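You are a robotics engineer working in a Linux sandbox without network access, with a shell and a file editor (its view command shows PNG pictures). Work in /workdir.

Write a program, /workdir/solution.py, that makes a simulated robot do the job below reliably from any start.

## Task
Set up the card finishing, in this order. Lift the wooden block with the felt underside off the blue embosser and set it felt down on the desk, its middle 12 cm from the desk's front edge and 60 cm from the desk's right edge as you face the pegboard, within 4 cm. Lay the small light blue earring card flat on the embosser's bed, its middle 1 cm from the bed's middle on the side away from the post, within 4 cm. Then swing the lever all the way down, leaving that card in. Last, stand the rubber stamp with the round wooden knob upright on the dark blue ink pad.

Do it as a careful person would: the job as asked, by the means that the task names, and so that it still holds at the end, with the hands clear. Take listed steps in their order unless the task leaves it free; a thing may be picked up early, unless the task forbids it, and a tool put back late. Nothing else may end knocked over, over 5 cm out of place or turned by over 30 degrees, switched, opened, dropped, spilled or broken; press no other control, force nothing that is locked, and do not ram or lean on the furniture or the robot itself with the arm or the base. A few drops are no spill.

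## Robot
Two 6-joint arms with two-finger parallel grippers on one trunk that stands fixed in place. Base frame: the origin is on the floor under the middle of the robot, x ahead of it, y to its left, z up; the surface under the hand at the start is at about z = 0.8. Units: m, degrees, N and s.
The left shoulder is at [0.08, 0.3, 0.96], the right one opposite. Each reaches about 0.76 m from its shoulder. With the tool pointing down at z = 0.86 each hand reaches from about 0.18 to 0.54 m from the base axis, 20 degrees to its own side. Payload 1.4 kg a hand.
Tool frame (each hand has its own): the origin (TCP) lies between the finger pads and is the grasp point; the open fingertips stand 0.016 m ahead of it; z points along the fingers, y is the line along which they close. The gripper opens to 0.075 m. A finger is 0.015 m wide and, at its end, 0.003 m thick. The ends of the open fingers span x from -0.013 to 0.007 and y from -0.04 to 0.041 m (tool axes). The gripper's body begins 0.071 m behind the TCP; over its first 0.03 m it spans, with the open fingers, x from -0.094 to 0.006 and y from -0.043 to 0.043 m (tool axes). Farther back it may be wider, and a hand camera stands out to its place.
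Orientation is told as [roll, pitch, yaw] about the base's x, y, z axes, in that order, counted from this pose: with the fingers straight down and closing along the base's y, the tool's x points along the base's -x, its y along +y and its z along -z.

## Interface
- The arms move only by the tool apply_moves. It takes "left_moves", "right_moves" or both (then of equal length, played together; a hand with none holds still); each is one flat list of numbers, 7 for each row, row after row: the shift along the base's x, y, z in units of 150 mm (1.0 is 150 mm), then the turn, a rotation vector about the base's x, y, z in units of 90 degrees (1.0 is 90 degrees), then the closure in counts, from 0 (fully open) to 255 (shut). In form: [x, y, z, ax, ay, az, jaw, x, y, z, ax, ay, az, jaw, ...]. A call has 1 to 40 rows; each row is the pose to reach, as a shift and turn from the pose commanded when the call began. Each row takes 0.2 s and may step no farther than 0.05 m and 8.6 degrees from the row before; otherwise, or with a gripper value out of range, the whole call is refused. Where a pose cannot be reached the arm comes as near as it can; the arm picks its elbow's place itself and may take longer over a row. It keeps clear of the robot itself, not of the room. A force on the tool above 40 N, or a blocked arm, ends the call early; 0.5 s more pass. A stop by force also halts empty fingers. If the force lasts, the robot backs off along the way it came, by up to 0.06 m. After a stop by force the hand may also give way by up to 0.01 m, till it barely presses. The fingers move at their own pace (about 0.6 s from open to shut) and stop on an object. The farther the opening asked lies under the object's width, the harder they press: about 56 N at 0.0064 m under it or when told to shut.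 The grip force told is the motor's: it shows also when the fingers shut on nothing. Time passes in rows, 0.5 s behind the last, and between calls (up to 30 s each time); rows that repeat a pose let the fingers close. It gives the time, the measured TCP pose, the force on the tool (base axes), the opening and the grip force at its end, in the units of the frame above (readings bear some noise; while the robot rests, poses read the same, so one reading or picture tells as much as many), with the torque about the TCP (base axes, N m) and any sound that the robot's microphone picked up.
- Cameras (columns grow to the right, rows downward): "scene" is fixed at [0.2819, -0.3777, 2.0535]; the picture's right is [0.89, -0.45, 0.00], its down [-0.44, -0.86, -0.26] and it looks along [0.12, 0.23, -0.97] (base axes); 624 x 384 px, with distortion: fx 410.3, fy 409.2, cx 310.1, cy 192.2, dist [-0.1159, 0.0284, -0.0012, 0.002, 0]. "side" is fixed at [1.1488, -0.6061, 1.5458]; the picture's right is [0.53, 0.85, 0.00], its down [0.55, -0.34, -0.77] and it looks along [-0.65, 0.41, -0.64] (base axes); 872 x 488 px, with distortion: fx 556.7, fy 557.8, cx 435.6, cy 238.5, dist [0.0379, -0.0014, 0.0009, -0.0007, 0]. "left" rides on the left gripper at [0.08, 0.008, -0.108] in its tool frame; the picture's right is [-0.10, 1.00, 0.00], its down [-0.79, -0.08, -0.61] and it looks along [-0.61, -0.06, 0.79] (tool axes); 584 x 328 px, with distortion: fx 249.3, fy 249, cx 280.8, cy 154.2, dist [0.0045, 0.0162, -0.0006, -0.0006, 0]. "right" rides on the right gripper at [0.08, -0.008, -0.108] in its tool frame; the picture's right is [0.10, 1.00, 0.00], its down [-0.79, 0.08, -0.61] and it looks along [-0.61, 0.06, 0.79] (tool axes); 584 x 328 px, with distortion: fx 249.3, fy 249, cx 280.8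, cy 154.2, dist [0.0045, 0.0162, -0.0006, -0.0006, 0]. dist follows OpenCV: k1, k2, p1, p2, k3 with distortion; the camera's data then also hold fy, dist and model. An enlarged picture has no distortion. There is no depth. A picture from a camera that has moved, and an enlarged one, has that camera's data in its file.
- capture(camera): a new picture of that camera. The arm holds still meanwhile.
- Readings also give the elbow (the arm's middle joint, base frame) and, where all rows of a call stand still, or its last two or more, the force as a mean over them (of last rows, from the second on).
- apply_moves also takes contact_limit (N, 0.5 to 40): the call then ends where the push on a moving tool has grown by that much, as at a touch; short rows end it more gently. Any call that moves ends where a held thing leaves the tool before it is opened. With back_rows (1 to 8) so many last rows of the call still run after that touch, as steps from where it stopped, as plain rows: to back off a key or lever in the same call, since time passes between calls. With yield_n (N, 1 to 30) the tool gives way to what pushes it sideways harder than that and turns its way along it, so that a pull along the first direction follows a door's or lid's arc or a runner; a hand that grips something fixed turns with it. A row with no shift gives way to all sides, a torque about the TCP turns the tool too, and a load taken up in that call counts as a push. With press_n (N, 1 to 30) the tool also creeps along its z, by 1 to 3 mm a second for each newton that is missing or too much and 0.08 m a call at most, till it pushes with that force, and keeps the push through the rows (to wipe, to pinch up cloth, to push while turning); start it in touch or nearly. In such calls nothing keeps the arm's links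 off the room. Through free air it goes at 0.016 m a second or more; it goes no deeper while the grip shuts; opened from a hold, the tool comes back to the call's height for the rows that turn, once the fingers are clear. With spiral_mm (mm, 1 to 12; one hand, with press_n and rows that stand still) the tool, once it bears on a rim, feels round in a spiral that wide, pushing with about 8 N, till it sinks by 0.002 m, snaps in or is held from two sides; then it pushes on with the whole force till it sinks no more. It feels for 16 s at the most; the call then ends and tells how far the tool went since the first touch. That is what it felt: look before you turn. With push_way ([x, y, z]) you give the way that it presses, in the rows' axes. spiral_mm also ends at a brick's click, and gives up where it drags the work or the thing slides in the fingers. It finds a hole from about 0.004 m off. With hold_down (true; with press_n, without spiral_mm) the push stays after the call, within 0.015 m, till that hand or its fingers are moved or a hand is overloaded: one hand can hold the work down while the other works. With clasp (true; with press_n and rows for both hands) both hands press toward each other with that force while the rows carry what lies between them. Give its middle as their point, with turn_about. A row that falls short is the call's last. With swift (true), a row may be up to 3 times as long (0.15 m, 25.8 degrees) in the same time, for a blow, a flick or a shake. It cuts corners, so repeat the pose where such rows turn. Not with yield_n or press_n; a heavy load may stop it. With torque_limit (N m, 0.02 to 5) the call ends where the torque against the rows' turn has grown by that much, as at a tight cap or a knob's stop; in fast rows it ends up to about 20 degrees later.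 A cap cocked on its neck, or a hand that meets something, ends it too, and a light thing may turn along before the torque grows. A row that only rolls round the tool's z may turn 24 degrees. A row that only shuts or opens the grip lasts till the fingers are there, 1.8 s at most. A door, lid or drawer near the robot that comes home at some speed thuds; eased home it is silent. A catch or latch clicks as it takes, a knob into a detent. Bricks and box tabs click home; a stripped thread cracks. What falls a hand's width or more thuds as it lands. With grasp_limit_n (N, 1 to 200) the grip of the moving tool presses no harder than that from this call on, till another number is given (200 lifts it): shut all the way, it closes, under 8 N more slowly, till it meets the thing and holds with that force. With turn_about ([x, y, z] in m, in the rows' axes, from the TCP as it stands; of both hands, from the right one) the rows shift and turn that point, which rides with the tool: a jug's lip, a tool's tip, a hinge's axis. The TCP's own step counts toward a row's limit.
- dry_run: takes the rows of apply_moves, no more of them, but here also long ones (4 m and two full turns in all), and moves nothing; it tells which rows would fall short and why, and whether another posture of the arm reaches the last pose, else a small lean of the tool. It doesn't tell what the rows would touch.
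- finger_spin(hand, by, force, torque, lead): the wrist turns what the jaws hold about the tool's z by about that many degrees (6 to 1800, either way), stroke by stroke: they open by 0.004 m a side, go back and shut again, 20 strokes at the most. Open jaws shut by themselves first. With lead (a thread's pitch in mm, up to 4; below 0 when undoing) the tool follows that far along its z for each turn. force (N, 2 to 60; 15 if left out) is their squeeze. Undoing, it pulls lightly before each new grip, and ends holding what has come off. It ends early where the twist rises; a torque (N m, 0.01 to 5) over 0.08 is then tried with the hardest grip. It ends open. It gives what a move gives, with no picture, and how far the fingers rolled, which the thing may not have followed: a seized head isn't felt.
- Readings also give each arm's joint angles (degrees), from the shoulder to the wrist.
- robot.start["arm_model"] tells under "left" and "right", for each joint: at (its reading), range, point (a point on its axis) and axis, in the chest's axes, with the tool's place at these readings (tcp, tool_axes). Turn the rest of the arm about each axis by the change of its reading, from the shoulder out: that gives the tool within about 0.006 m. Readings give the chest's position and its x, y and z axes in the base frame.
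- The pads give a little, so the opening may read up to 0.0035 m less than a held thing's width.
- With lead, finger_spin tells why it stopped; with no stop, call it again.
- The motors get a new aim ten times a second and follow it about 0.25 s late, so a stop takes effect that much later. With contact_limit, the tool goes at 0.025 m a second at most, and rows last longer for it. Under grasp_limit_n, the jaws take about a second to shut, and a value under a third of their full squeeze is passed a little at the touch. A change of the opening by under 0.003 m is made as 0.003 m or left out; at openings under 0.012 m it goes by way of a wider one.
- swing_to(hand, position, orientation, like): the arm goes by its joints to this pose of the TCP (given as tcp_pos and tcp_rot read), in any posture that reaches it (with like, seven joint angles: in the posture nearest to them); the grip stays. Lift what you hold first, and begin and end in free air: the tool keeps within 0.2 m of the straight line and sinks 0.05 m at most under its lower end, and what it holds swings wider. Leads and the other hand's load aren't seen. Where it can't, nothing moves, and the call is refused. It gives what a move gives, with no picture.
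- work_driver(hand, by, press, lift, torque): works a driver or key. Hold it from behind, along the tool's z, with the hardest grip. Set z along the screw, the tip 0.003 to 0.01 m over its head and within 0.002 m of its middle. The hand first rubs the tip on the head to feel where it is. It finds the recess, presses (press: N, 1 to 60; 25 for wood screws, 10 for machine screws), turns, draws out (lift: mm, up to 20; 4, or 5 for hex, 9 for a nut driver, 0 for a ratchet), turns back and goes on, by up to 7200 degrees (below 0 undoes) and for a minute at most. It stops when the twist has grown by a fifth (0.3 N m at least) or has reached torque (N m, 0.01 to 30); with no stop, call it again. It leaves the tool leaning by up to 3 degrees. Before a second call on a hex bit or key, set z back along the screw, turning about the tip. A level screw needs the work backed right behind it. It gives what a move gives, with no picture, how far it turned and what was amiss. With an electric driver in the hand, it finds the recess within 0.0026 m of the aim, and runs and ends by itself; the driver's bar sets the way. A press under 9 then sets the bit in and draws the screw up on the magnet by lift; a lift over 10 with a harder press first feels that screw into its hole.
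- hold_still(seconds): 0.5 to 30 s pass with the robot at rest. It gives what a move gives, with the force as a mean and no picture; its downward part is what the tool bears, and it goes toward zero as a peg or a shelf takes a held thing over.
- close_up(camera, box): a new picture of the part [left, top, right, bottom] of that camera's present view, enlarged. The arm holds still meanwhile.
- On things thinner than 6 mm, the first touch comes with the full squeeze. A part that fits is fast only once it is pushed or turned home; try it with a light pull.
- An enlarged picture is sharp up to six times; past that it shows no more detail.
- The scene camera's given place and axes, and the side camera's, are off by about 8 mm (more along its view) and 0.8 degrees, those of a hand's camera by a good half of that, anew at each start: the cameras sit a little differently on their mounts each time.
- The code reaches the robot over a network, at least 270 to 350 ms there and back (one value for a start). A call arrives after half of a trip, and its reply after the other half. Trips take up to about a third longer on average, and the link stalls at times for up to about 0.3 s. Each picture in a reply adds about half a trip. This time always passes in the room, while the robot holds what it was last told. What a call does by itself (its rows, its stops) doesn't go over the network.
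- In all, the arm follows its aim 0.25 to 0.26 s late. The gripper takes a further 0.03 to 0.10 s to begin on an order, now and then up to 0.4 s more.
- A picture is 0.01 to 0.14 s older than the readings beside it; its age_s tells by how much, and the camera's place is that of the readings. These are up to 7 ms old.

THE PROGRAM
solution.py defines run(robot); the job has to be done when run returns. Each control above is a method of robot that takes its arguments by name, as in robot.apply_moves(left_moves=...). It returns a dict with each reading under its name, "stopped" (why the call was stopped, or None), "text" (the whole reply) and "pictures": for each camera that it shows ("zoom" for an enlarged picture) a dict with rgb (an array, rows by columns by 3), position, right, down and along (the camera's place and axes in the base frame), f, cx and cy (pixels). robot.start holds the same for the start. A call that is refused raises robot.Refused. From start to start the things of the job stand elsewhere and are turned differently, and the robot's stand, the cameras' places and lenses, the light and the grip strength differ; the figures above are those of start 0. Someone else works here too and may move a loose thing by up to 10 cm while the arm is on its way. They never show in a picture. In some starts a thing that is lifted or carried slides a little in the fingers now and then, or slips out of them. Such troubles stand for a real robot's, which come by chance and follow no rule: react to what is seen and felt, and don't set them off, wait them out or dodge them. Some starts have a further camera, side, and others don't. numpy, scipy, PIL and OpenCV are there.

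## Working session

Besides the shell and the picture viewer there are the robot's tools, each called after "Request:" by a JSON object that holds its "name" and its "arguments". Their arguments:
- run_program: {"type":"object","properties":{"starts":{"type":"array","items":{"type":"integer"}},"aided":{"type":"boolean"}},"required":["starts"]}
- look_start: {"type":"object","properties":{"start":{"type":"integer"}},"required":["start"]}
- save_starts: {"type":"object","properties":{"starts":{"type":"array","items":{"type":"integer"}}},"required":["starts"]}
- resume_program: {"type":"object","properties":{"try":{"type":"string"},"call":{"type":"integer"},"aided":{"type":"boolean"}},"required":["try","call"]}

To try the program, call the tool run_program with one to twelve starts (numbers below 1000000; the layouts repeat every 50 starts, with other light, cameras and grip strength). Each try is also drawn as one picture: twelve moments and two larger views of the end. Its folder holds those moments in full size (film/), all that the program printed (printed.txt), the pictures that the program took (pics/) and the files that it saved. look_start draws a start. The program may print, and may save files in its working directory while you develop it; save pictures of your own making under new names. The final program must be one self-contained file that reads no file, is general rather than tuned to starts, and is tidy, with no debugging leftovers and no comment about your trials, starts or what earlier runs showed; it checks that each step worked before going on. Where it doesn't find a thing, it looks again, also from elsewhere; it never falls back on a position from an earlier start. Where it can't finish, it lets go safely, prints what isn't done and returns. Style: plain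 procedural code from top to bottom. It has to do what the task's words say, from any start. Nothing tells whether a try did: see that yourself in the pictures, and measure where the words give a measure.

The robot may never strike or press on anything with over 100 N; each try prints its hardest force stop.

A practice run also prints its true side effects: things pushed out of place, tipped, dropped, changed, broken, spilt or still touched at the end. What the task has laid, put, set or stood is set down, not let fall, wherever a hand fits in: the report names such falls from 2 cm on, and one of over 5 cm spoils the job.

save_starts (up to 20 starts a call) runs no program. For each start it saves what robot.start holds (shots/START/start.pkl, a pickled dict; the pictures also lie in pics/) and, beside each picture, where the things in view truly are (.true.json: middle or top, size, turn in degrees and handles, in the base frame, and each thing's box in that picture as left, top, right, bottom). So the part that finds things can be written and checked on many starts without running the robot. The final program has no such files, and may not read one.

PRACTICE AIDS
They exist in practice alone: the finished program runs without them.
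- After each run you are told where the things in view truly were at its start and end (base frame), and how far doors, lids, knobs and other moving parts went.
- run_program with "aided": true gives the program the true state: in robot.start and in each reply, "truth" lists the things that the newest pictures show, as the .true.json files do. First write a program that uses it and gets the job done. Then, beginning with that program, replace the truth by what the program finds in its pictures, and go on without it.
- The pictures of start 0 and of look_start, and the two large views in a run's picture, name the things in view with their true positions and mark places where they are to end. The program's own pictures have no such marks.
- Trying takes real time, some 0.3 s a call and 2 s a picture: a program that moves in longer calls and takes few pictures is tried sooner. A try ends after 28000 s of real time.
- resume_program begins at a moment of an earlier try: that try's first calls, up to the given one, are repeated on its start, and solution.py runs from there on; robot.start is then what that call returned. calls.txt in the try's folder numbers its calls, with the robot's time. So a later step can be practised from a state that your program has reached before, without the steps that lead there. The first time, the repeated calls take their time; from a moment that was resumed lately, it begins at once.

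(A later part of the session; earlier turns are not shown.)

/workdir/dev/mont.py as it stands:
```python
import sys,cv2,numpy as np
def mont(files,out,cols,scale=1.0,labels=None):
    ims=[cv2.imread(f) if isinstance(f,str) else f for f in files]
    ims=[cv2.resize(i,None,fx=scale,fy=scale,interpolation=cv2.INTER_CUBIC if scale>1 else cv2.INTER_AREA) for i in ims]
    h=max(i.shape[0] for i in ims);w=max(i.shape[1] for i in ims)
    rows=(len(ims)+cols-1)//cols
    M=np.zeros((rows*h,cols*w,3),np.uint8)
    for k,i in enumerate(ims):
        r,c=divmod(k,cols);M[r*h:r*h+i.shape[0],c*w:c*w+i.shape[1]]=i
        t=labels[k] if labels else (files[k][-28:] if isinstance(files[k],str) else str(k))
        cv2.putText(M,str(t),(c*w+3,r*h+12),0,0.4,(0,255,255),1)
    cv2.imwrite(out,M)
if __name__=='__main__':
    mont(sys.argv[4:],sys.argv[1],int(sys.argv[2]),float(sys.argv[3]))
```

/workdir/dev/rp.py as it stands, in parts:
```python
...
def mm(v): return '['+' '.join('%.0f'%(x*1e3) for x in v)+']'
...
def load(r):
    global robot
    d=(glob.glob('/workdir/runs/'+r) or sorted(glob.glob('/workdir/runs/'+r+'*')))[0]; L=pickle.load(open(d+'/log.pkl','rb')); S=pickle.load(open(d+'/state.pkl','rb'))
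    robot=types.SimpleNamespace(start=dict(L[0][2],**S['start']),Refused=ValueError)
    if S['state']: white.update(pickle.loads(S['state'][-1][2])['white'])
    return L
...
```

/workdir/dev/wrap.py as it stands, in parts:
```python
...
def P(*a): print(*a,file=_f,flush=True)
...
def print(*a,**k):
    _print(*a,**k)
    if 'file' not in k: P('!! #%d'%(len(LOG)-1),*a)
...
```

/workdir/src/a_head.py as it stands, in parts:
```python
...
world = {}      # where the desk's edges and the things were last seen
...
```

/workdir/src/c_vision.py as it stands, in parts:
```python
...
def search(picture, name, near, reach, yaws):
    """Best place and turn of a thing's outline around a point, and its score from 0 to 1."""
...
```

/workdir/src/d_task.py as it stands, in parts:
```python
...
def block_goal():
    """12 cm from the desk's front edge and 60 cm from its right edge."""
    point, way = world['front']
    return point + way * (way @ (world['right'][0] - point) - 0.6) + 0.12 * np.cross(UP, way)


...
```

```bash
cd /workdir && cat runs/059_start168/log.txt | cut -c1-200 | sed -n 1,200p
```

```text
== look_round #0 t=0
 #3 travel left [112 595 1000] err [0 1 -2] q [-80   7   0  92  71  90   0]
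 #6 travel right [112 -596 1000] err [1 -1 -2] q [-80   7   0  92  71  90   0]
 #10 travel right [411 -47 948] err [-1 -3 2] q [ 36  32   0  70  64  86 -14]
 #11 grip 0.075 -> 0.075 0.0 
 #12 right sees embosser [465 46 797] y1 tilt -2 2 a0.83 v0.98 err [-0 -4 -3] yaw 1
 #14 travel right [320 -254 860] err [-1 1 -0] q [  1   5   0 128  47  90  90]
== get_card_ready #15 t=42
 #19 travel right [112 -596 1000] err [1 1 0] q [-80   6   0  92  71  90   0]
== slide_card_near_edge #20 t=54
 #21 grip 0.000 -> 0.0 42.2 
 #23 travel right [321 -32 876] err [2 0 5] q [41 32  0 86 61 90 41]
 #24 right sees card [322 -33 799] y12 tilt -1 3 a1.00 v1.00 err [1 -7 -1] yaw 0
 #25 move [325 -27 823] err [-2 -1 -1] 0 * 
 #31 drag [323 -27 799] [-19 -249 0] card[309 -251 800] y101 t0
 #32 travel right [305 -281 875] err [-0 1 -1] q [  4  10   0 119  52  90   4]
 #33 right sees card [309 -252 798] y11 tilt 1 3 a0.98 v0.97 err [-0 -1 -2] yaw -0
 #36 move [311 -246 822] err [-3 -1 -3] 1 * 
 #42 drag [309 -246 798] [-21 -279 0] card[293 -403 800] y101 t0
 #44 travel right [290 -532 874] err [-0 1 1] q [-45  25   0  98  57  90   0]
 #45 right sees card NONE
 #46 right sees card NONE
 #47 right sees card NONE
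 #48 right sees card NONE
 #49 right sees card NONE
 #50 right sees card NONE
!! #50 get_card_ready: no sight of the card
== let_go #50 t=116
 #52 grip 0.075 -> 0.075 0.1 
== get_card_ready #54 t=126
 #56 travel right [112 -596 1000] err [1 -1 -3] q [-80   7   0  92  71  90   0]
== slide_card_near_edge #57 t=131
 #58 grip 0.000 -> 0.0 42.4 
 #60 travel right [291 -414 876] err [1 -1 2] q [-29  10   0 117  52  90  16]
 #61 right sees card [294 -395 798] y11 tilt 1 2 a0.98 v1.00 err [1 8 -2] yaw 0
 #62 move [296 -391 822] err [-2 1 -2] 1 * 
 #68 drag [295 -389 798] [-10 -205 0] card[278 -577 800] y102 t0
 #70 travel right [285 -601 874] err [-1 3 2] q [-52  35   0  82  63  90  -7]
 #71 right sees card [283 -569 801] y12 tilt 1 1 a0.98 v1.00 err [5 8 1] yaw -0
 #73 travel right [284 -570 877] err [-1 -1 -3] q [-50  31   0  90  60  90  -5]
 #74 right sees card [283 -568 800] y12 tilt 1 1 a0.98 v0.94 err [5 9 0] yaw -0
 #76 move [285 -563 824] err [1 -2 1] 1 * 
 #82 drag [283 -562 800] [0 -32 0] card[277 -601 800] y102 t0
 #84 travel right [285 -601 876] err [1 1 2] q [-52  35   0  82  62  90  -7]
 #85 right sees card [281 -593 801] y12 tilt 2 1 a0.98 v1.00 err [4 8 1] yaw 0
== move_block #85 t=187
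 #88 travel right [112 -596 1000] err [1 -1 -2] q [-80   7   0  92  71  90   0]
 #90 grip 0.065 -> 0.0649 0.0 block[445 5 829] y-90 t0
 #93 travel right [443 -62 896] err [-0 -3 3] q [ 22  28   0  94  38  50 -60]
 #94 right sees block [444 1 807] y-89 tilt -1 3 a0.97 v1.00 err [-1 -4 -5] yaw 1
 #95 move [445 -38 868] err [-1 -0 -1] 0  
 #96 right sees block [446 3 806] y-89 tilt -0 3 a0.92 v1.00 err [1 -2 -6] yaw 1
 #97 move [446 -2 833] err [-0 -1 -2] 1 * 
 #98 grip 0.000 -> 0.0395 26.3 block[446 5 830] y-90 t3
 #99 move [447 -1 862] err [-1 -2 -3] 1 * block[445 4 856] y-90 t3
 #100 move [357 -223 862] err [-1 -2 -1] 0  block[355 -222 856] y-89 t4
 #102 move [357 -223 850] err [-1 -0 0] 0 * block[356 -222 845] y-89 t3
 #103 move [357 -223 816] err [-1 2 6] 1  block[355 -219 818] y-90 t3
 #105 grip 0.065 -> 0.0655 0.0 block[354 -219 817] y-90 t0
 #110 travel right [112 -596 1000] err [1 2 -4] q [-80   7   0  92  71  90   0]
 #111 scene sees block NONE
== lay_card #111 t=256
 #112 scene sees block NONE
== slide_card_near_edge #112 t=256
 #113 grip 0.000 -> 0.0 45.2 
 #115 travel right [274 -616 876] err [-1 1 3] q [-55  36   0  80  64  90  -9]
 #116 right sees card [283 -592 801] y12 tilt 1 1 a1.00 v1.00 err [6 9 1] yaw 0
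== move_block #116 t=266
 #119 travel right [112 -596 1000] err [1 -1 -2] q [-80   7   0  92  71  90   0]
 #120 scene sees block NONE
== slide_card_over_edge #120 t=274
 #121 grip 0.000 -> 0.0 45.1 
 #123 travel right [314 -595 880] err [-2 2 3] q [-53  35   0  80  64  90  36]
 #124 right sees card [284 -593 801] y12 tilt 2 1 a0.98 v1.00 err [7 8 1] yaw 0
 #125 move [293 -595 825] err [-2 1 -2] 0 * 
 #136 drag [293 -593 801] [-26 0 -0] card[251 -604 800] y102 t0
 #138 travel right [314 -573 880] err [-0 -1 2] q [-51  32   0  86  62  90  38]
 #139 right sees card [258 -595 801] y12 tilt 2 2 a1.00 v1.00 err [7 9 1] yaw -0
== pinch_card #139 t=306 0.011083493746233472
 #140 grip 0.036 -> 0.036 0.0 card[251 -604 800] y102 t0
 #142 travel right [218 -595 911] err [-0 1 0] q [-91  30   0 115  39  13  -4]
 #143 right sees card [265 -603 805] y12 tilt 3 0 a1.00 v1.00 err [14 1 5] yaw 0
 #144 move [222 -603 886] err [-1 -0 -1] 0  
 #145 right sees card [266 -601 806] y12 tilt 2 1 a1.00 v1.00 err [15 3 6] yaw 0
 #146 move [198 -602 857] err [0 -1 0] 0  
 #147 move [203 -602 812] err [0 2 -1] 0 * 
 #148 move [238 -602 812] err [-0 1 -1] 1 * 
 #149 grip 0.000 -> 0.0 41.9 card[254 -606 808] y102 t11
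 #150 move [243 -602 830] err [1 2 0] 1  card[258 -605 820] y102 t12
 #151 move [298 -602 847] err [-1 4 -2] 1  card[310 -605 833] y101 t24
== put_card_on_bed #151 t=335
 #152 move [374 -560 871] err [1 -2 2] 0  card[385 -573 859] y94 t43
 #153 move [424 -277 871] err [-1 -0 2] 0  card[438 -277 865] y113 t42
 #154 move [414 -45 876] err [0 -0 -2] 1  card[428 -31 869] y141 t36
 #155 right sees embosser [466 49 790] y1 tilt 1 3 a0.89 v0.72 err [1 -1 -10] yaw 1
 #156 move [415 16 844] err [-1 -1 -2] 1  card[426 30 839] y142 t30
 #157 move [437 36 840] err [1 -0 -1] 0 * card[450 51 837] y142 t29
 #158 move [437 36 830] err [1 1 2] 0  card[450 53 829] y142 t29
 #159 grip 0.022 -> 0.022 0.1 card[448 51 824] y145 t22
 #160 move [421 22 840] err [1 1 3] 1  
== card_on_bed #162 t=368
 #165 travel right [388 -40 938] err [1 -1 -1] q [ 38  29   0  77  60  87 -11]
 #166 grip 0.075 -> 0.0749 0.0 
 #167 right sees embosser [467 45 796] y0 tilt -2 2 a0.90 v0.96 err [2 -5 -4] yaw 0
 #167 card on plate ('[-6 5 0]', 50) card[446 53 812] y139 t0 embosser[465 50 821] y-90 t0
== swing_lever #167 t=380
 #169 travel right [112 -596 1000] err [2 -3 -2] q [-80   7   0  92  71  90   0]
 #170 scene sees block NONE
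 #170 scene sees card NONE
 #171 grip 0.008 -> 0.0086 0.1 
 #173 travel left [453 50 991] err [0 3 2] q [ 21  33   0  64  76  74 109]
 #174 left sees embosser [458 39 806] y-2 tilt -2 -8 a0.90 v0.84 err [-7 -11 6] yaw -2
 #177 move [449 44 977] err [0 -1 1] 0 * 
 #178 left sees embosser [459 37 811] y-2 tilt -2 -8 a0.89 v0.69 err [-6 -13 11] yaw -2
 #179 move [450 42 974] err [1 -0 -2] 0 * 
 #180 left sees embosser [459 37 811] y-2 tilt -2 -8 a0.87 v0.66 err [-6 -13 11] yaw -2
 #181 move [450 42 957] err [-0 -0 7] 1  
   push [448 43 942] ang 2.3 slid -4.1 | #182 true -0.0 [516 50] F [-3  2  4] dq [1 2 3] g 7.2 1
   push [449 42 946] ang -1.0 slid 0.6 | #183 true -0.0 [516 50] F [-1  0  0] dq [0 0 0] g 7.1 0
 #187 travel left [448 42 1002] err [-0 1 2] q [ 23  34   0  60  79  73 109]
 #188 left sees embosser [458 37 812] y-2 tilt -2 -8 a0.89 v0.72 err [-7 -13 12] yaw -2
 #190 move [452 42 983] err [-1 1 -2] 0 * 
 #191 left sees embosser [459 37 812] y-2 tilt -2 -8 a0.88 v0.69 err [-6 -13 12] yaw -2
 #192 move [453 43 975] err [-0 1 -1] 0 * 
 #193 left sees embosser [460 39 812] y-1 tilt -2 -8 a0.86 v0.65 err [-5 -11 12] yaw -1
 #194 move [454 44 958] err [-3 -0 2] 1  
   push [448 39 942] ang 1.7 slid -0.3 | #195 true -0.0 [516 50] F [-2  0  4] dq [1 2 4] g 7.3 1
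   push [450 38 946] ang -1.1 slid 0.9 | #196 true -0.0 [516 50] F [ 2 -2  0] dq [0 0 0] g 7.1 0
   push [393 36 869] ang 42.5 slid 3.1 | #197 true 39.8 [516 50] F [ 0  0 24] dq [5 1 7] g 7.0 0
   push [392 36 866] ang 44.0 slid 3.5 | #198 true 41.6 [516 50] F [ 2 -1 25] dq [5 1 8] g 7.0 0
   push [391 37 861] ang 46.1 slid 3.9 | #199 true 43.9 [516 50] F [ 1 -2 25] dq [4 2 8] g 7.0 0
   push [389 37 857] ang 47.9 slid 4.4 | #200 true 45.0 [516 50] F [-1  0 26] dq [5 2 9] g 7.0 0
   push [389 37 854] ang 48.7 slid 4.6 | #201 true 45.0 [516 50] F [ 2 -3 27] dq [5 2 9] g 7.0 0
   push [452 34 953] ang -3.6 slid 6.0 | #202 true -0.0 [516 50] F [-3  1 -2] dq [ 0  0 -1] g 7.1 0
   REACHED None
 #206 travel left [112 595 1000] err [2 1 -1] q [-80   7   0  92  71  90   0]
 #208 travel right [382 -51 960] err [-1 -2 1] q [ 38  26   0  76  63  87 -12]
 #209 grip 0.075 -> 0.0749 0.0 
 #210 right sees embosser [464 43 797] y-0 tilt -1 3 a0.89 v1.00 err [-1 -7 -3] yaw -0
 #210 card on plate ('[-6 -27 0]', 50) card[443 23 812] y139 t0 embosser[465 50 821] y-90 t0
== stand_stamp #210 t=491
 #212 travel right [112 -596 1000] err [1 -2 -1] q [-80   7   0  92  71  90   0]
 #213 scene sees block NONE
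 #213 scene sees card NONE
 #214 grip 0.055 -> 0.0548 0.0 stamp[502 220 839] y97 t0
 #216 travel left [492 224 941] err [-0 3 3] q [ 10  39   0  59  72  87 -18]
 #217 left sees stamp [504 211 804] y-84 tilt 0 -6 a0.87 v1.00 err [2 -9 4] yaw -1
 #218 move [497 215 913] err [-0 1 -1] 0  
 #219 left sees stamp [504 212 803] y-85 tilt -0 -7 a0.87 v1.00 err [2 -8 3] yaw -2
 #220 move [504 212 865] err [-2 1 -1] 0 * 
 #221 grip 0.000 -> 0.0302 27.1 stamp[502 219 839] y97 t0
 #222 move [502 212 890] err [1 1 1] 0  stamp[502 218 866] y97 t0
 #223 move [296 144 890] err [-0 -0 0] 0 * stamp[300 160 866] y117 t4
 #224 left sees stamp [301 143 826] y-65 tilt 1 -2 a0.91 v0.64 err [1 -17 1] yaw -2
 #224 left sees pad [304 130 809] y-67 tilt -2 -2 a0.94 v0.53 err [-1 -15 9] yaw -2
 #225 move [299 130 890] err [-2 0 -2] 1 * stamp[303 148 865] y117 t5
 #226 move [299 130 877] err [-0 0 2] 0  stamp[303 147 856] y117 t4
 #227 move [299 130 867] err [-1 0 11] 0  stamp[303 147 856] y116 t4
 #229 grip 0.055 -> 0.0552 0.1 stamp[304 148 854] y115 t0
 #231 left sees stamp [300 132 820] y-66 tilt -2 -5 a0.97 v1.00 err [-4 -16 5] yaw -1
 #231 left sees pad [304 126 809] y-67 tilt -2 -3 a0.87 v0.83 err [-1 -19 9] yaw -2
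 #235 travel left [112 595 1000] err [1 -0 -2] q [-80   7   0  92  71  90   0]
 #236 scene sees block NONE
 #236 scene sees card NONE
== lay_card #236 t=557
 #237 scene sees block NONE
 #237 scene sees card NONE
== card_on_bed #237 t=557
 #239 travel right [386 -44 948] err [-1 -2 3] q [ 38  27   0  77  61  87 -11]
 #240 grip 0.075 -> 0.0749 0.1 
 #241 right sees embosser [466 45 796] y1 tilt -1 3 a0.89 v1.00 err [1 -5 -4] yaw 1
 #241 card on plate ('[-8 -26 0]', 50) card[443 23 812] y139 t0 embosser[465 50 821] y-90 t0
== move_block #241 t=569
 #243 travel right [112 -596 1000] err [1 -3 -1] q [-80   7   0  92  71  90   0]
 #244 scene sees block NONE
 #244 scene sees card NONE
== stand_stamp #244 t=580
 #245 scene sees block NONE
 #245 scene sees card NONE
 #246 scene sees block NONE
 #246 scene sees card NONE
!! #246 All done.
END t=580 card[443 23 812] y139 t0 block[354 -219 817] y-90 t0 pad[305 145 807] y-65 t0 stamp[304 148 854] y115 t0 embosser[465 50 821] y-90 t0
```

```bash
cd /workdir && python3 dev/acc.py 04 05 2>/dev/null | awk '{print}' | cut -c1-150 | head -120
```

```text
040_start50   block [7 -11]   goal est [6 -12]   seen off [12 -4]   | card [6 -3]    emb [-4 2]   lev 43.6 | stamp [-2 2]    dyaw -1 z 854 t 520
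040_start52   block [-4 -18]  goal est [-5 -17]  seen off [-1 -10]  | card [-1 1]    emb [0 0]    lev 43.6 | stamp [1 7]     dyaw 3 z 854 t 470
040_start53   block [-25 3]   goal est [-25 2]   seen off [3 -2]    | card [1 0]     emb [0 0]    lev 43.7 | stamp [-2 -3]   dyaw 0 z 854 t 485
040_start55   block [5 10]    goal est [-0 10]   seen off [17 2]    | card [4 0]     emb [-2 1]   lev 43.8 | stamp [-1 -3]   dyaw -1 z 854 t 465
040_start56   block [-5 -3]   goal est [-2 -0]   seen off [-3 1]    | card [-3 -1]   emb [0 0]    lev 43.7 | stamp [-0 -2]   dyaw 3 z 854 t 447
040_start57   block [-5 3]    goal est [-1 3]    seen off [-6 -2]   | card [1 1]     emb [0 0]    lev 43.9 | stamp [-3 6]    dyaw 3 z 854 t 466
040_start58   block [-13 -14] goal est [-5 -14]  seen off [-10 3]   | card [-7 1]    emb [0 0]    lev 43.8 | stamp [6 1]     dyaw 0 z 854 t 425
040_start59   block [-1 -7]   goal est [-4 -4]   seen off [1 -8]    | card [-1 1]    emb [0 0]    lev 43.7 | stamp [-5 -4]   dyaw -5 z 854 t 422
040_start61   block [2 0]     goal est [2 2]     seen off [-0 -4]   | card [1 -2]    emb [0 0]    lev 43.6 | stamp [-4 5]    dyaw -1 z 854 t 478
040_start80   block [14 4]    goal est [9 -4]    seen off [11 12]   | card [9 3]     emb [-7 1]   lev 43.4 | stamp [-1 -5]   dyaw 2 z 854 t 526
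041_start103  block [1 7]     goal est [3 5]     seen off [8 8]     | card [1 1]     emb [0 0]    lev 43.9 | stamp [-7 -4]   dyaw -1 z 854 t 467
041_start62   block [8 17]    goal est [6 16]    seen off [0 13]    | card [-9 1]    emb [0 0]    lev 45.0 | stamp [-0 -1]   dyaw 1 z 854 t 628
041_start63   block [2 5]     goal est [3 6]     seen off [-4 -2]   | card [-1 4]    emb [0 0]    lev 43.7 | stamp [2 11]    dyaw -5 z 854 t 754
041_start64   block [1 8]     goal est [0 3]     seen off [8 8]     | card [6 0]     emb [-4 0]   lev 43.3 | stamp [-1 4]    dyaw 3 z 854 t 439
041_start65   block [3 9]     goal est [4 4]     seen off [1 18]    | card [2 -2]    emb [0 0]    lev 43.4 | stamp [-2 -5]   dyaw 1 z 854 t 489
041_start66   block [-15 14]  goal est [-7 15]   seen off [-13 8]   | card [-7 -27]  emb [0 0]    lev 45.0 | stamp [1 -2]    dyaw 2 z 854 t 426
041_start67   block [-4 -17]  goal est [-3 -16]  seen off [4 1]     | card [4 -3]    emb [0 0]    lev 43.5 | stamp [-7 2]    dyaw -1 z 854 t 444
041_start68   block [-1 28]   goal est [-4 27]   seen off [2 -1]    | card [-7 3]    emb [0 0]    lev 43.9 | stamp [0 8]     dyaw -1 z 854 t 483
041_start69   block [-6 -14]  goal est [-2 -14]  seen off [-4 -2]   | card [-5 2]    emb [0 0]    lev 43.9 | stamp [1 -5]    dyaw 4 z 854 t 419
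041_start70   block [11 -9]   goal est [5 -10]   seen off [14 -13]  | card [3 -5]    emb [0 0]    lev 43.4 | stamp [-1 2]    dyaw 1 z 854 t 521
```

```bash
cd /workdir && grep -n -A45 "== swing_lever" runs/059_start171/log.txt | cut -c1-170 | head -90
```

```text
88:== swing_lever #137 t=308
89- #139 travel right [112 -595 1000] err [2 -2 -2] q [-80   7   0  92  71  90   0]
90- #140 scene sees block NONE
91- #140 scene sees card NONE
92- #141 grip 0.008 -> 0.007 0.1 
93- #143 travel right [504 -2 991] err [1 -3 4] q [ 25  49   0  36  81  77 110]
94- #144 right sees embosser [515 -1 800] y-3 tilt 2 -0 a0.86 v0.78 err [-0 -1 -0] yaw -3
95- #146 move [505 -5 971] err [0 -1 -1] 0 * 
96- #147 right sees embosser [515 -2 802] y-3 tilt 1 -1 a0.77 v0.65 err [0 -2 2] yaw -3
97- #151 move [506 -7 965] err [-0 -0 -4] 0 * 
98- #152 right sees embosser [515 -1 803] y-3 tilt 1 -1 a0.78 v0.65 err [0 -1 3] yaw -3
99- #153 move [506 -6 950] err [-4 1 5] 1  
100-   push [502 -1 937] ang 0.5 slid -0.8 | #154 true -0.0 [566 0] F [1 1 8] dq [2 2 3] g 7.7 3
101-   push [503 0 940] ang -0.7 slid 1.1 | #155 true -0.0 [566 0] F [6 2 2] dq [0 0 0] g 7.2 0
102-#156 STOPPED stopped in row 37 (right hand): the force on the tool passed its limit at 40 N (the readings are from after the stop); the commanded pose is now the meas
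103-!! #158 swing_lever: stopped in row 37 (right hand): the force on the tool passed its limit at 40 N (the readings are from after the stop); the commanded pose is now 
104-== let_go #158 t=364
105- #160 grip 0.075 -> 0.0751 0.0 
106:== swing_lever #161 t=367
107- #163 travel right [112 -595 1000] err [1 0 -1] q [-80   7   0  92  72  90   0]
108- #164 scene sees block NONE
109- #164 scene sees card NONE
110- #165 grip 0.008 -> 0.007 0.1 
111- #167 travel right [504 -1 991] err [0 -2 2] q [ 25  48   0  38  79  77 110]
112- #168 right sees embosser [515 -1 800] y-3 tilt 2 -0 a0.86 v0.77 err [-0 -1 -0] yaw -3
113- #169 move [505 -5 971] err [-1 0 -1] 0 * 
114- #170 right sees embosser [516 -2 800] y-3 tilt 1 -0 a0.81 v0.66 err [1 -2 0] yaw -3
115- #171 move [507 -7 964] err [-1 -0 2] 0 * 
116- #172 right sees embosser [516 -2 800] y-3 tilt 1 -1 a0.75 v0.66 err [1 -2 0] yaw -3
117- #173 move [506 -7 946] err [-3 1 8] 1  
118-   push [503 -2 937] ang 0.8 slid -0.4 | #174 true -0.0 [566 0] F [4 1 9] dq [1 3 3] g 7.7 4
119-   push [503 -0 940] ang -0.6 slid 0.8 | #175 true -0.0 [566 0] F [2 0 0] dq [0 0 0] g 7.0 0
120-   push [446 -3 859] ang 43.4 slid -0.1 | #176 true 43.6 [566 0] F [-2 -2 23] dq [5 0 5] g 7.0 0
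121-   push [446 -3 858] ang 43.5 slid -0.3 | #177 true 43.6 [566 0] F [-1 -2 26] dq [5 0 6] g 7.0 0
122-   push [505 2 945] ang -2.4 slid 4.2 | #178 true -0.0 [566 0] F [-1  0 -2] dq [ 0 -1  0] g 7.0 0
123-   REACHED None
124- #183 travel right [437 -92 949] err [-0 -0 -5] q [ 29  33   0  70  64  84 -20]
125- #184 grip 0.075 -> 0.0751 0.0 
126- #185 right sees embosser [517 1 800] y-3 tilt 0 -2 a0.90 v0.91 err [2 1 -0] yaw -3
127- #185 card on plate ('[0 2 0]', 40) card[502 2 812] y-46 t0 embosser[515 0 821] y-90 t0
128-== stand_stamp #185 t=436
129- #187 travel right [112 -595 1000] err [2 -2 -2] q [-80   7   0  92  71  90   0]
130- #188 scene sees block NONE
131- #188 scene sees card NONE
132- #189 grip 0.055 -> 0.0551 0.1 stamp[453 266 839] y-22 t0
133- #191 travel left [448 267 941] err [-1 1 2] q [ 4 26  0 79 65 94 25]
134- #192 left sees stamp [453 263 801] y-21 tilt 2 -3 a0.87 v1.00 err [0 -3 1] yaw 1
135- #193 move [445 259 910] err [-2 -0 -2] 0  
136- #194 left sees stamp [453 262 800] y-20 tilt 2 -4 a0.85 v1.00 err [-0 -4 0] yaw 2
137- #195 move [453 262 862] err [-1 0 -1] 0 * 
138- #196 grip 0.000 -> 0.0299 26.9 stamp[454 265 839] y-23 t0
139- #197 move [451 263 888] err [0 -1 0] 0  stamp[454 265 866] y-23 t0
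140- #198 move [372 128 888] err [0 1 -1] 0 * stamp[374 134 864] y-104 t3
141- #199 left sees stamp [375 125 825] y81 tilt -0 -2 a0.89 v0.64 err [1 -9 1] yaw 5
142- #199 left sees pad [374 106 802] y80 tilt -1 -0 a0.94 v0.50 err [3 -8 2] yaw 0
143- #200 move [371 110 887] err [-1 0 -2] 0 * stamp[372 115 863] y-104 t3
144- #201 move [371 110 869] err [0 -0 8] 0  stamp[373 114 855] y-104 t2
145- #203 grip 0.055 -> 0.0549 0.2 stamp[372 114 854] y-104 t0
146- #205 left sees stamp [373 107 815] y77 tilt -0 -3 a0.95 v1.00 err [1 -7 0] yaw 1
147- #205 left sees pad [372 107 805] y80 tilt -0 -2 a0.98 v0.78 err [1 -7 5] yaw 0
148- #208 travel left [112 595 1000] err [1 3 -3] q [-80   8   0  92  71  90   0]
149- #209 scene sees block NONE
150- #209 scene sees card NONE
151-== lay_card #209 t=494
```

```bash
cd /workdir && grep -n -A62 "== move_block" runs/059_start170/log.txt | cut -c1-170 | head -75; ls runs | wc -l; ls runs/*/log.pkl | wc -l; cat dev/rp.py; df -h /workdir | tail -1
```

```text
22:== move_block #46 t=112
23- #49 travel right [112 -596 1000] err [1 -1 -2] q [-80   7   0  92  71  90   0]
24- #51 grip 0.065 -> 0.0651 0.2 block[445 -45 829] y-90 t0
25- #54 travel right [457 -119 896] err [0 -2 4] q [ 13  32   0  87  53  46 -78]
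26- #55 right sees block [448 -53 812] y-91 tilt -3 5 a0.95 v1.00 err [3 -8 -0] yaw -1
27- #56 move [447 -92 873] err [0 -0 -1] 0  
28- #57 right sees block [447 -49 805] y-93 tilt -1 6 a0.97 v1.00 err [2 -4 -7] yaw -3
29- #58 move [447 -54 832] err [-2 -0 -3] 1 * 
30- #59 grip 0.000 -> 0.0394 31.0 block[446 -45 831] y-90 t6
31- #60 move [445 -54 859] err [0 -1 -2] 1 * block[446 -45 859] y-90 t6
32-#61 STOPPED stopped in row 10 (right hand): the held thing left the tool; the commanded pose is now the measured one
33-!! #61 move_block: stopped in row 10 (right hand): the held thing left the tool; the commanded pose is now the measured one
34-== let_go #61 t=150
35- #63 grip 0.075 -> 0.075 0.1 
36:== move_block #66 t=157
37- #69 travel right [112 -596 1000] err [2 1 -3] q [-80   7   0  92  71  90   0]
38- #71 grip 0.065 -> 0.0648 0.1 block[430 -120 817] y-92 t0
39- #73 travel right [433 -195 884] err [1 -2 4] q [  3  19   0 108  38  48 -70]
40- #74 right sees block [431 -120 792] y84 tilt 1 4 a0.98 v1.00 err [1 0 -8] yaw -4
41- #75 move [427 -159 853] err [-3 0 -2] 1  
42- #76 right sees block [431 -120 791] y86 tilt 1 6 a0.98 v1.00 err [1 -0 -9] yaw -2
43- #78 move [430 -125 818] err [2 0 1] 0 * 
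44- #79 grip 0.000 -> 0.0394 30.0 block[436 -119 820] y-91 t7
45-#80 STOPPED stopped in row 8 (right hand): the held thing left the tool; the commanded pose is now the measured one
46-!! #80 move_block: stopped in row 8 (right hand): the held thing left the tool; the commanded pose is now the measured one
47-== let_go #80 t=194
48- #82 grip 0.075 -> 0.075 0.1 
49:== move_block #85 t=201
50- #88 travel right [112 -596 1000] err [1 0 -4] q [-80   7   0  93  71  90   0]
51- #90 grip 0.065 -> 0.0651 0.1 block[437 -119 817] y-89 t0
52- #93 travel right [444 -195 884] err [1 -3 2] q [  3  22   0 104  41  47 -73]
53- #94 right sees block [439 -120 792] y-93 tilt 1 5 a0.97 v1.00 err [2 -1 -8] yaw -4
54- #95 move [437 -159 853] err [-1 -0 -3] 0  
55- #96 right sees block [438 -121 792] y-92 tilt 0 6 a0.91 v1.00 err [1 -2 -8] yaw -3
56- #98 move [438 -126 819] err [-0 0 -2] 0 * 
57- #99 grip 0.000 -> 0.0394 31.0 block[443 -119 820] y-88 t8
58- #100 move [441 -125 861] err [-0 -1 -2] 1 * block[442 -118 861] y-88 t7
59- #101 move [373 -264 861] err [-1 -0 -1] 0  block[375 -259 860] y-88 t8
60- #102 move [373 -264 849] err [-2 0 -3] 1 * block[374 -259 846] y-88 t7
61- #103 move [373 -264 815] err [-2 2 4] 1  block[373 -259 819] y-89 t7
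62- #104 move [373 -264 805] err [-2 2 13] 2  block[374 -259 819] y-89 t6
63- #106 grip 0.065 -> 0.0654 0.0 block[374 -259 817] y-89 t0
64- #111 travel right [112 -596 1000] err [2 2 -4] q [-80   7   0  92  71  90   0]
65- #112 scene sees block NONE
66-!! #112 move_block: the block is not at its place
67-== let_go #112 t=272
68- #114 grip 0.075 -> 0.075 0.0 
69- #116 grip 0.075 -> 0.075 0.1 
70:== move_block #116 t=277
71- #117 scene sees block NONE
72- #118 grip 0.065 -> 0.0651 0.1 block[374 -259 817] y-89 t0
73- #121 travel right [397 -313 896] err [-0 -2 3] q [ -10   20    0   99   68   61 -105]
74- #122 right sees block [375 -256 798] y-92 tilt -0 4 a0.98 v1.00 err [1 3 -2] yaw -3
75- #125 travel right [373 -302 894] err [1 -3 -2] q [ -9  14   0 109  61  60 -98]
76- #126 right sees block [373 -256 793] y-93 tilt 1 4 a0.98 v1.00 err [-1 3 -7] yaw -4
77- #130 travel right [112 -596 1000] err [0 3 -4] q [-80   7   0  93  71  90  -1]
78- #131 scene sees block NONE
79-== lay_card #131 t=311
80- #132 scene sees block NONE
81-== slide_card_near_edge #132 t=311
82- #133 grip 0.000 -> 0.0 40.1 
83- #135 travel right [333 -598 876] err [-2 0 3] q [-48  42   0  70  68  90  -2]
84- #136 right sees card [322 -572 798] y75 tilt 1 3 a1.00 v1.00 err [8 14 -2] yaw -5
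85- #137 move [327 -568 822] err [0 0 -0] 0 * 
86- #142 drag [325 -567 798] [-17 -28 0] card[306 -600 800] y169 t0
87- #143 travel right [307 -601 874] err [1 2 3] q [-50  38   0  77  64  90  -5]
88- #144 right sees card [312 -589 798] y74 tilt 1 2 a0.97 v1.00 err [6 11 -2] yaw -5
89:== move_block #144 t=335
90- #147 travel right [112 -596 1000] err [1 -0 -1] q [-80   7   0  92  71  90   0]
91- #148 scene sees block NONE
92-== slide_card_over_edge #148 t=343
93- #149 grip 0.000 -> 0.0 40.3 
94- #151 travel right [336 -591 880] err [-2 1 3] q [-51  38   0  76  66  90  39]
95- #152 right sees card [313 -586 798] y74 tilt 1 1 a0.98 v1.00 err [7 14 -2] yaw -5
96- #153 move [322 -589 822] err [-2 1 -2] 0 * 
210
206
# replay helpers
import sys; sys.path.insert(0,'/workdir/dev')
for f in ('a_head','b_motion','c_vision','d_task'): exec(open(f'/workdir/src/{f}.py').read())
import pickle,time,glob,types
from mont import mont
np.set_printoptions(precision=3,suppress=True,linewidth=200)
NAMES={'card':'earring card','block':'felt wiping block','pad':'ink pad','stamp':'rubber stamp','embosser':'card embosser'}
def mm(v): return '['+' '.join('%.0f'%(x*1e3) for x in v)+']'
def true_pose(T,n):
    if n=='embosser' and NAMES[n] not in T: t=T['embosser bed']; return np.r_[t['top'][:2],.8]+[.005,0,0],0
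    t=T[NAMES[n]]; return np.r_[t['centre'][:2],t['foot_top_z'][0]], t['yaw']+(90 if n in('card','embosser') else 0)
def load(r):
    global robot
    d=(glob.glob('/workdir/runs/'+r) or sorted(glob.glob('/workdir/runs/'+r+'*')))[0]; L=pickle.load(open(d+'/log.pkl','rb')); S=pickle.load(open(d+'/state.pkl','rb'))
    robot=types.SimpleNamespace(start=dict(L[0][2],**S['start']),Refused=ValueError)
    if S['state']: white.update(pickle.loads(S['state'][-1][2])['white'])
    return L
def pic(L,i,cam=None):
    """restores the state at call i; gives picture, truth"""
    T={}
    for n,k,o in L[:i+1]:
        now.update(o); T.update({t['name']:t for t in o.get('truth') or []})
    n,k,o=L[i]; cam=cam or list(o['pictures'])[0]
    p=dict(o['pictures'][cam]); p['rgb']=cv2.imdecode(p['rgb'],1)
    mount.clear(); mount.update(k.get('mount',{})); world.clear(); world.update(k.get('world',{}))
    return read_colours(p,k.get('camera',cam)),T
def show(p,things=(),key=None,gamma=.7):
    im=(255*(p['rgb'][...,::-1]/255.)**gamma).astype(np.uint8) if key is None else np.dstack([(np.clip(p[key],0,1)*255).astype(np.uint8)]*3)
    im=np.ascontiguousarray(im)
    for n,r in things:
        if not r: continue
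        c=p.get('tcp',r['at']); pl=lambda X:c+(r['at']+X@turn([0,0,r['yaw']]).T-c)@turn([*r.get('tilt',(0,0)),0]).T
        for _,x in SHAPES[n]: cv2.polylines(im,[cv2.convexHull((project(p,pl(x))*8).astype(np.int32))],True,(0,255,0),1,cv2.LINE_AA,3)
    return im
def crop(im,u,h,size=250):
    s=h/(size/2); return cv2.warpAffine(im,np.array([[s,0,u[0]-h],[0,s,u[1]-h]]),(size,size),flags=cv2.WARP_INVERSE_MAP|cv2.INTER_CUBIC)
/dev/vda        252G  4.9G   77G   6% /
```

```bash
cd /workdir && cat > dev/t_edge.py <<'E'
exec(open('/workdir/dev/rp.py').read())
rows=[];seen=set()
for d in sorted(glob.glob('/workdir/runs/0[3-9]*')):
    s=d.split('start')[-1]
    if not s.isdigit() or s in seen: continue
    try: L=load(d.split('/')[-1])
    except Exception as e: continue
    T0={t['name']:t for t in L[0][2].get('truth') or []}
    if 'desk front' not in T0: continue
    Ws=[k['world'] for n,k,o in L if 'world' in k and k['world'].get('right')]
    if not Ws or L[0][2]['clock']>0: continue
    top=T0['desk front']['top']; goal=np.array([top[0]-.02,top[1]-.2])
    world.clear(); world.update(Ws[-1]); eg=block_goal()[:2]-goal
    T={}; hc=None; sc=None; hb=None
    for n,k,o in L:
        T.update({t['name']:t for t in o.get('truth') or []})
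        for nm,r,_ in k.get('found',[]):
            if nm=='card' and r:
                e=r['at'][:2]-T['earring card']['centre'][:2]
                if r['at'][1]<-.55 and k.get('camera')=='right' and sc is None: hc=e
                if r['at'][1]<-.55 and k.get('camera')=='scene' and hc is not None and sc is None: sc=e
    if sc is None: continue
    seen.add(s)
    cam=L[0][2]['pictures']['scene']['position']
    rows.append([*eg,*hc,*sc,top[1],cam[1]])
    print(d.split('/')[-1].ljust(14),'goal',mm(eg).ljust(10),'hand card',mm(hc).ljust(10),'scene card',mm(sc).ljust(10),top[1],np.round(cam,2))
R=np.array(rows); np.save('/workdir/dev/edge.npy',R)
print(len(R),'mean',R.mean(0)*1e3,'sd',R.std(0)*1e3)
for k in (0,.5,.75,1,1.2,1.4):
    e=R[:,1]+k*(R[:,3]-R[:,5]); print(k,'mean %.1f sd %.1f max %.1f'%(e.mean()*1e3,e.std()*1e3,np.abs(e).max()*1e3))
E
python3 dev/t_edge.py 2>&1 | tail -80
```

```text
039_start37    goal [-1 -2]    hand card [0 -1]     scene card [1 0]      -0.05 [ 0.21 -0.04  2.09]
039_start38    goal [10 -5]    hand card [-1 -8]    scene card [-4 -1]    0.0 [ 0.6  -0.17  2.05]
039_start60    goal [0 7]      hand card [-2 3]     scene card [4 4]      -0.1 [ 0.18 -0.11  2.09]
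040_start50    goal [6 -12]    hand card [3 4]      scene card [10 -10]   -0.05 [0.23 0.11 2.09]
040_start52    goal [-5 -17]   hand card [-0 9]     scene card [-4 -11]   0.0 [0.23 0.05 2.09]
040_start53    goal [-25 2]    hand card [-3 -5]    scene card [-4 0]     -0.05 [-0.04  0.04  2.02]
040_start55    goal [-0 10]    hand card [-1 -1]    scene card [10 4]     -0.1 [ 0.09 -0.17  2.08]
040_start56    goal [-2 -0]    hand card [-1 -7]    scene card [2 2]      -0.05 [ 0.24 -0.04  2.1 ]
040_start57    goal [-1 3]     hand card [-1 2]     scene card [-2 3]     -0.05 [ 0.46 -0.01  2.09]
040_start58    goal [-5 -14]   hand card [-6 1]     scene card [2 -4]     -0.1 [0.29 0.15 2.08]
040_start59    goal [-4 -4]    hand card [4 13]     scene card [-6 -4]    -0.1 [-0.04  0.1   2.02]
040_start61    goal [2 2]      hand card [1 7]      scene card [5 -0]     0.0 [ 0.66 -0.27  2.02]
040_start80    goal [9 -4]     hand card [-4 -11]   scene card [-1 1]     -0.1 [0.21 0.13 2.06]
041_start103   goal [3 5]      hand card [-2 -5]    scene card [6 4]      -0.05 [ 0.24 -0.38  2.04]
041_start62    goal [6 16]     hand card [12 -5]    scene card [-5 16]    0.0 [ 0.07 -0.06  2.06]
041_start63    goal [3 6]      hand card [-4 -7]    scene card [-4 3]     0.0 [0.23 0.1  2.09]
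041_start64    goal [0 3]      hand card [-4 -7]    scene card [1 3]      -0.1 [ 0.19 -0.08  2.09]
041_start65    goal [4 4]      hand card [-2 -11]   scene card [-4 8]     -0.1 [0.21 0.14 2.07]
041_start66    goal [-7 15]    hand card [-0 2]     scene card [-10 11]   -0.1 [ 0.69 -0.01  2.02]
041_start67    goal [-3 -16]   hand card [-5 -1]    scene card [2 -11]    -0.05 [0.21 0.14 2.07]
041_start68    goal [-4 27]    hand card [4 8]      scene card [-7 -3]    0.0 [0.17 0.27 2.06]
041_start69    goal [-2 -14]   hand card [-1 6]     scene card [-3 -8]    -0.1 [0.47 0.19 2.05]
041_start70    goal [5 -10]    hand card [7 10]     scene card [8 -13]    -0.05 [ 0.16 -0.29  2.06]
051_start71    goal [0 -9]     hand card [2 -5]     scene card [2 -4]     -0.05 [0.45 0.01 2.09]
051_start72    goal [0 -9]     hand card [11 15]    scene card [2 -11]    -0.05 [ 0.18 -0.28  2.07]
051_start73    goal [9 -6]     hand card [-1 -9]    scene card [-2 -4]    -0.05 [0.16 0.16 2.06]
051_start74    goal [6 -1]     hand card [-3 -10]   scene card [-3 2]     -0.05 [0.24 0.08 2.09]
051_start75    goal [10 13]    hand card [3 -15]    scene card [1 8]      -0.1 [ 0.27 -0.04  2.09]
051_start76    goal [3 10]     hand card [-1 -2]    scene card [6 6]      -0.1 [ 0.27 -0.18  2.09]
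051_start77    goal [-10 -9]   hand card [-9 -4]    scene card [-11 0]    -0.1 [0.15 0.05 2.08]
051_start78    goal [1 4]      hand card [0 -6]     scene card [5 4]      -0.05 [0.21 0.29 2.05]
051_start79    goal [1 -6]     hand card [-0 -2]    scene card [4 -3]     -0.05 [0.21 0.03 2.09]
051_start81    goal [-2 2]     hand card [-7 -12]   scene card [0 8]      -0.1 [0.23 0.14 2.06]
052_start123   goal [3 13]     hand card [-1 -9]    scene card [7 8]      -0.05 [0.23 0.06 2.08]
052_start125   goal [11 -5]    hand card [2 -15]    scene card [5 -3]     -0.1 [0.24 0.16 2.05]
052_start82    goal [3 -6]     hand card [2 -9]     scene card [8 -4]     -0.05 [0.29 0.02 2.08]
052_start83    goal [-6 2]     hand card [-2 -8]    scene card [-5 2]     -0.05 [0.23 0.24 2.04]
052_start84    goal [-0 4]     hand card [3 7]      scene card [3 -1]     -0.05 [0.22 0.17 2.06]
052_start85    goal [-1 5]     hand card [-6 -7]    scene card [-10 9]    0.0 [ 0.28 -0.23  2.07]
052_start86    goal [-12 17]   hand card [-9 -22]   scene card [-17 19]   -0.05 [ 0.17 -0.23  2.08]
052_start87    goal [-2 2]     hand card [-5 3]     scene card [-19 3]    -0.05 [ 0.23 -0.01  2.1 ]
052_start88    goal [1 -7]     hand card [-1 -10]   scene card [-3 -3]    0.0 [0.36 0.43 2.01]
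052_start89    goal [2 29]     hand card [-7 -13]   scene card [5 26]     0.0 [0.61 0.32 2.  ]
053_start100   goal [3 -1]     hand card [3 6]      scene card [1 -5]     -0.05 [0.25 0.03 2.1 ]
053_start101   goal [-6 11]    hand card [-13 -7]   scene card [-9 10]    -0.05 [0.49 0.33 2.02]
053_start102   goal [-5 -8]    hand card [-1 10]    scene card [-7 -6]    0.0 [ 0.19 -0.17  2.08]
053_start104   goal [-1 1]     hand card [-3 2]     scene card [-2 -0]    -0.1 [ 0.2  -0.09  2.1 ]
053_start105   goal [6 2]      hand card [-1 1]     scene card [10 0]     -0.1 [0.21 0.08 2.09]
053_start106   goal [-2 25]    hand card [-3 -7]    scene card [-1 16]    -0.05 [0.42 0.35 2.02]
053_start107   goal [2 1]      hand card [-1 2]     scene card [2 1]      -0.05 [0.73 0.1  2.02]
053_start108   goal [-7 -0]    hand card [-6 2]     scene card [-4 1]     -0.1 [0.26 0.21 2.06]
053_start109   goal [-7 -14]   hand card [3 14]     scene card [-9 -11]   -0.1 [0.38 0.1  2.08]
053_start110   goal [2 -0]     hand card [-1 2]     scene card [8 -0]     -0.1 [ 0.14 -0.05  2.09]
055_start111   goal [1 7]      hand card [1 7]      scene card [0 5]      0.0 [ 0.68 -0.25  2.01]
055_start112   goal [5 4]      hand card [-5 -10]   scene card [-5 6]     0.0 [ 0.56 -0.32  2.01]
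055_start113   goal [-3 15]    hand card [-3 -5]    scene card [1 12]     0.0 [ 0.19 -0.11  2.09]
055_start114   goal [2 6]      hand card [-4 -7]    scene card [3 5]      -0.1 [ 0.24 -0.12  2.1 ]
055_start115   goal [-1 -1]    hand card [-3 -11]   scene card [4 1]      -0.1 [ 0.21 -0.04  2.1 ]
055_start116   goal [-3 9]     hand card [1 2]      scene card [0 5]      -0.1 [ 0.51 -0.01  2.07]
055_start117   goal [-4 8]     hand card [-5 -1]    scene card [-7 8]     -0.05 [0.22 0.14 2.07]
055_start118   goal [0 6]      hand card [3 8]      scene card [-1 2]     0.0 [0.17 0.11 2.09]
055_start119   goal [2 9]      hand card [-1 4]     scene card [7 4]      -0.1 [0.21 0.04 2.08]
055_start120   goal [7 -15]    hand card [6 10]     scene card [11 -16]   -0.05 [0.2  0.27 2.04]
059_start167   goal [1 1]      hand card [-5 -1]    scene card [1 -0]     -0.05 [ 0.55 -0.02  2.08]
059_start168   goal [-5 -19]   hand card [4 8]      scene card [-5 -14]   0.0 [ 0.19 -0.27  2.06]
059_start169   goal [-9 -1]    hand card [-1 6]     scene card [-11 4]    -0.1 [0.21 0.18 2.05]
059_start170   goal [10 -9]    hand card [6 10]     scene card [17 -11]   -0.05 [0.2  0.33 2.02]
059_start171   goal [5 -12]    hand card [-0 -6]    scene card [-6 -4]    -0.05 [0.39 0.04 2.1 ]
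059_start172   goal [2 -9]     hand card [10 15]    scene card [3 -10]    -0.05 [ 0.17 -0.21  2.08]
059_start173   goal [8 30]     hand card [-2 -9]    scene card [-5 21]    -0.05 [0.2  0.17 2.06]
059_start174   goal [6 6]      hand card [-3 -11]   scene card [-8 10]    -0.05 [0.24 0.19 2.07]
059_start175   goal [11 11]    hand card [1 -15]    scene card [-0 10]    -0.1 [0.08 0.21 2.  ]
059_start176   goal [2 11]     hand card [0 -1]     scene card [3 6]      -0.1 [0.18 0.23 2.03]
108 mean [ -0.075   1.712  -1.476  -5.75   -0.55    1.51  -59.259  48.177] sd [  5.836  10.602   5.77   22.041   6.399   8.075  36.099 166.603]
0 mean 1.7 sd 10.6 max 29.7
0.5 mean -1.9 sd 13.5 max 75.2
0.75 mean -3.7 sd 18.0 max 108.4
1 mean -5.5 sd 23.2 max 144.2
1.2 mean -7.0 sd 27.6 max 172.9
1.4 mean -8.5 sd 32.2 max 201.6
```

```bash
cd /workdir && python3 - <<'E'
import numpy as np
R=np.load('dev/edge.npy')*1e3
R=R[np.abs(R[:,3])<30]
print(len(R),R.mean(0).round(1),R.std(0).round(1))
print(np.corrcoef(R[:,[1,3,5]].T).round(2))
for k in (0,.25,.4,.5,.6,.75,1):
    e=R[:,1]+k*(R[:,3]-R[:,5]); print(k,'mean %.1f sd %.1f max %.1f'%(e.mean(),e.std(),np.abs(e).max()), np.sort(np.abs(e))[-6:].round())
for k in (0,.25,.4,.5,.6,.75,1):
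    e=R[:,0]+k*(R[:,2]-R[:,4]); print('x',k,'mean %.1f sd %.1f max %.1f'%(e.mean(),e.std(),np.abs(e).max()))
E
python3 dev/acc.py 039 040 041 051 052 053 055 059 | python3 -c "
import sys,re,numpy as np
B=[]
for l in sys.stdin:
    m=re.search(r'block \[(\S+) (\S+)\]\s+goal est \[(\S+) (\S+)\]',l)
    if m: B.append([float(x) for x in m.groups()])
B=np.array(B); print(len(B),B.mean(0),B.std(0)); d=np.hypot(B[:,0],B[:,1]); print(np.sort(d)[-12:].round()); P=B[:,:2]-B[:,2:]; print(P.mean(0),P.std(0))
"
```

```text
104 [ -0.    2.   -0.8  -1.9  -0.6   1.7 -60.1  44.8] [  5.9  10.6   4.7   8.    6.5   8.1  35.6 166.8]
[[ 1.   -0.38  0.88]
 [-0.38  1.   -0.59]
 [ 0.88 -0.59  1.  ]]
0 mean 2.0 sd 10.6 max 29.7 [19. 25. 26. 27. 29. 30.]
0.25 mean 1.1 sd 8.5 max 29.8 [17. 19. 19. 19. 22. 30.]
0.4 mean 0.6 sd 7.7 max 31.4 [15. 16. 16. 16. 18. 31.]
0.5 mean 0.2 sd 7.5 max 32.5 [13. 14. 15. 16. 16. 33.]
0.6 mean -0.2 sd 7.6 max 33.6 [13. 13. 14. 15. 17. 34.]
0.75 mean -0.7 sd 8.2 max 35.2 [14. 14. 14. 14. 19. 35.]
1 mean -1.6 sd 10.1 max 37.9 [17. 17. 18. 21. 24. 38.]
x 0 mean -0.0 sd 5.9 max 24.7
x 0.25 mean -0.1 sd 5.7 max 24.5
x 0.4 mean -0.1 sd 5.8 max 24.5
x 0.5 mean -0.2 sd 6.0 max 24.4
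x 0.6 mean -0.2 sd 6.2 max 24.3
x 0.75 mean -0.2 sd 6.7 max 24.2
x 1 mean -0.3 sd 7.7 max 24.1
80 [-0.1875  3.75    0.4875  1.7375] [ 7.55826328 11.48531671  5.82879437 10.76306619]
[20. 20. 21. 21. 25. 25. 25. 26. 26. 28. 31. 34.]
[-0.675   2.0125] [3.26640092 4.22638661]
```

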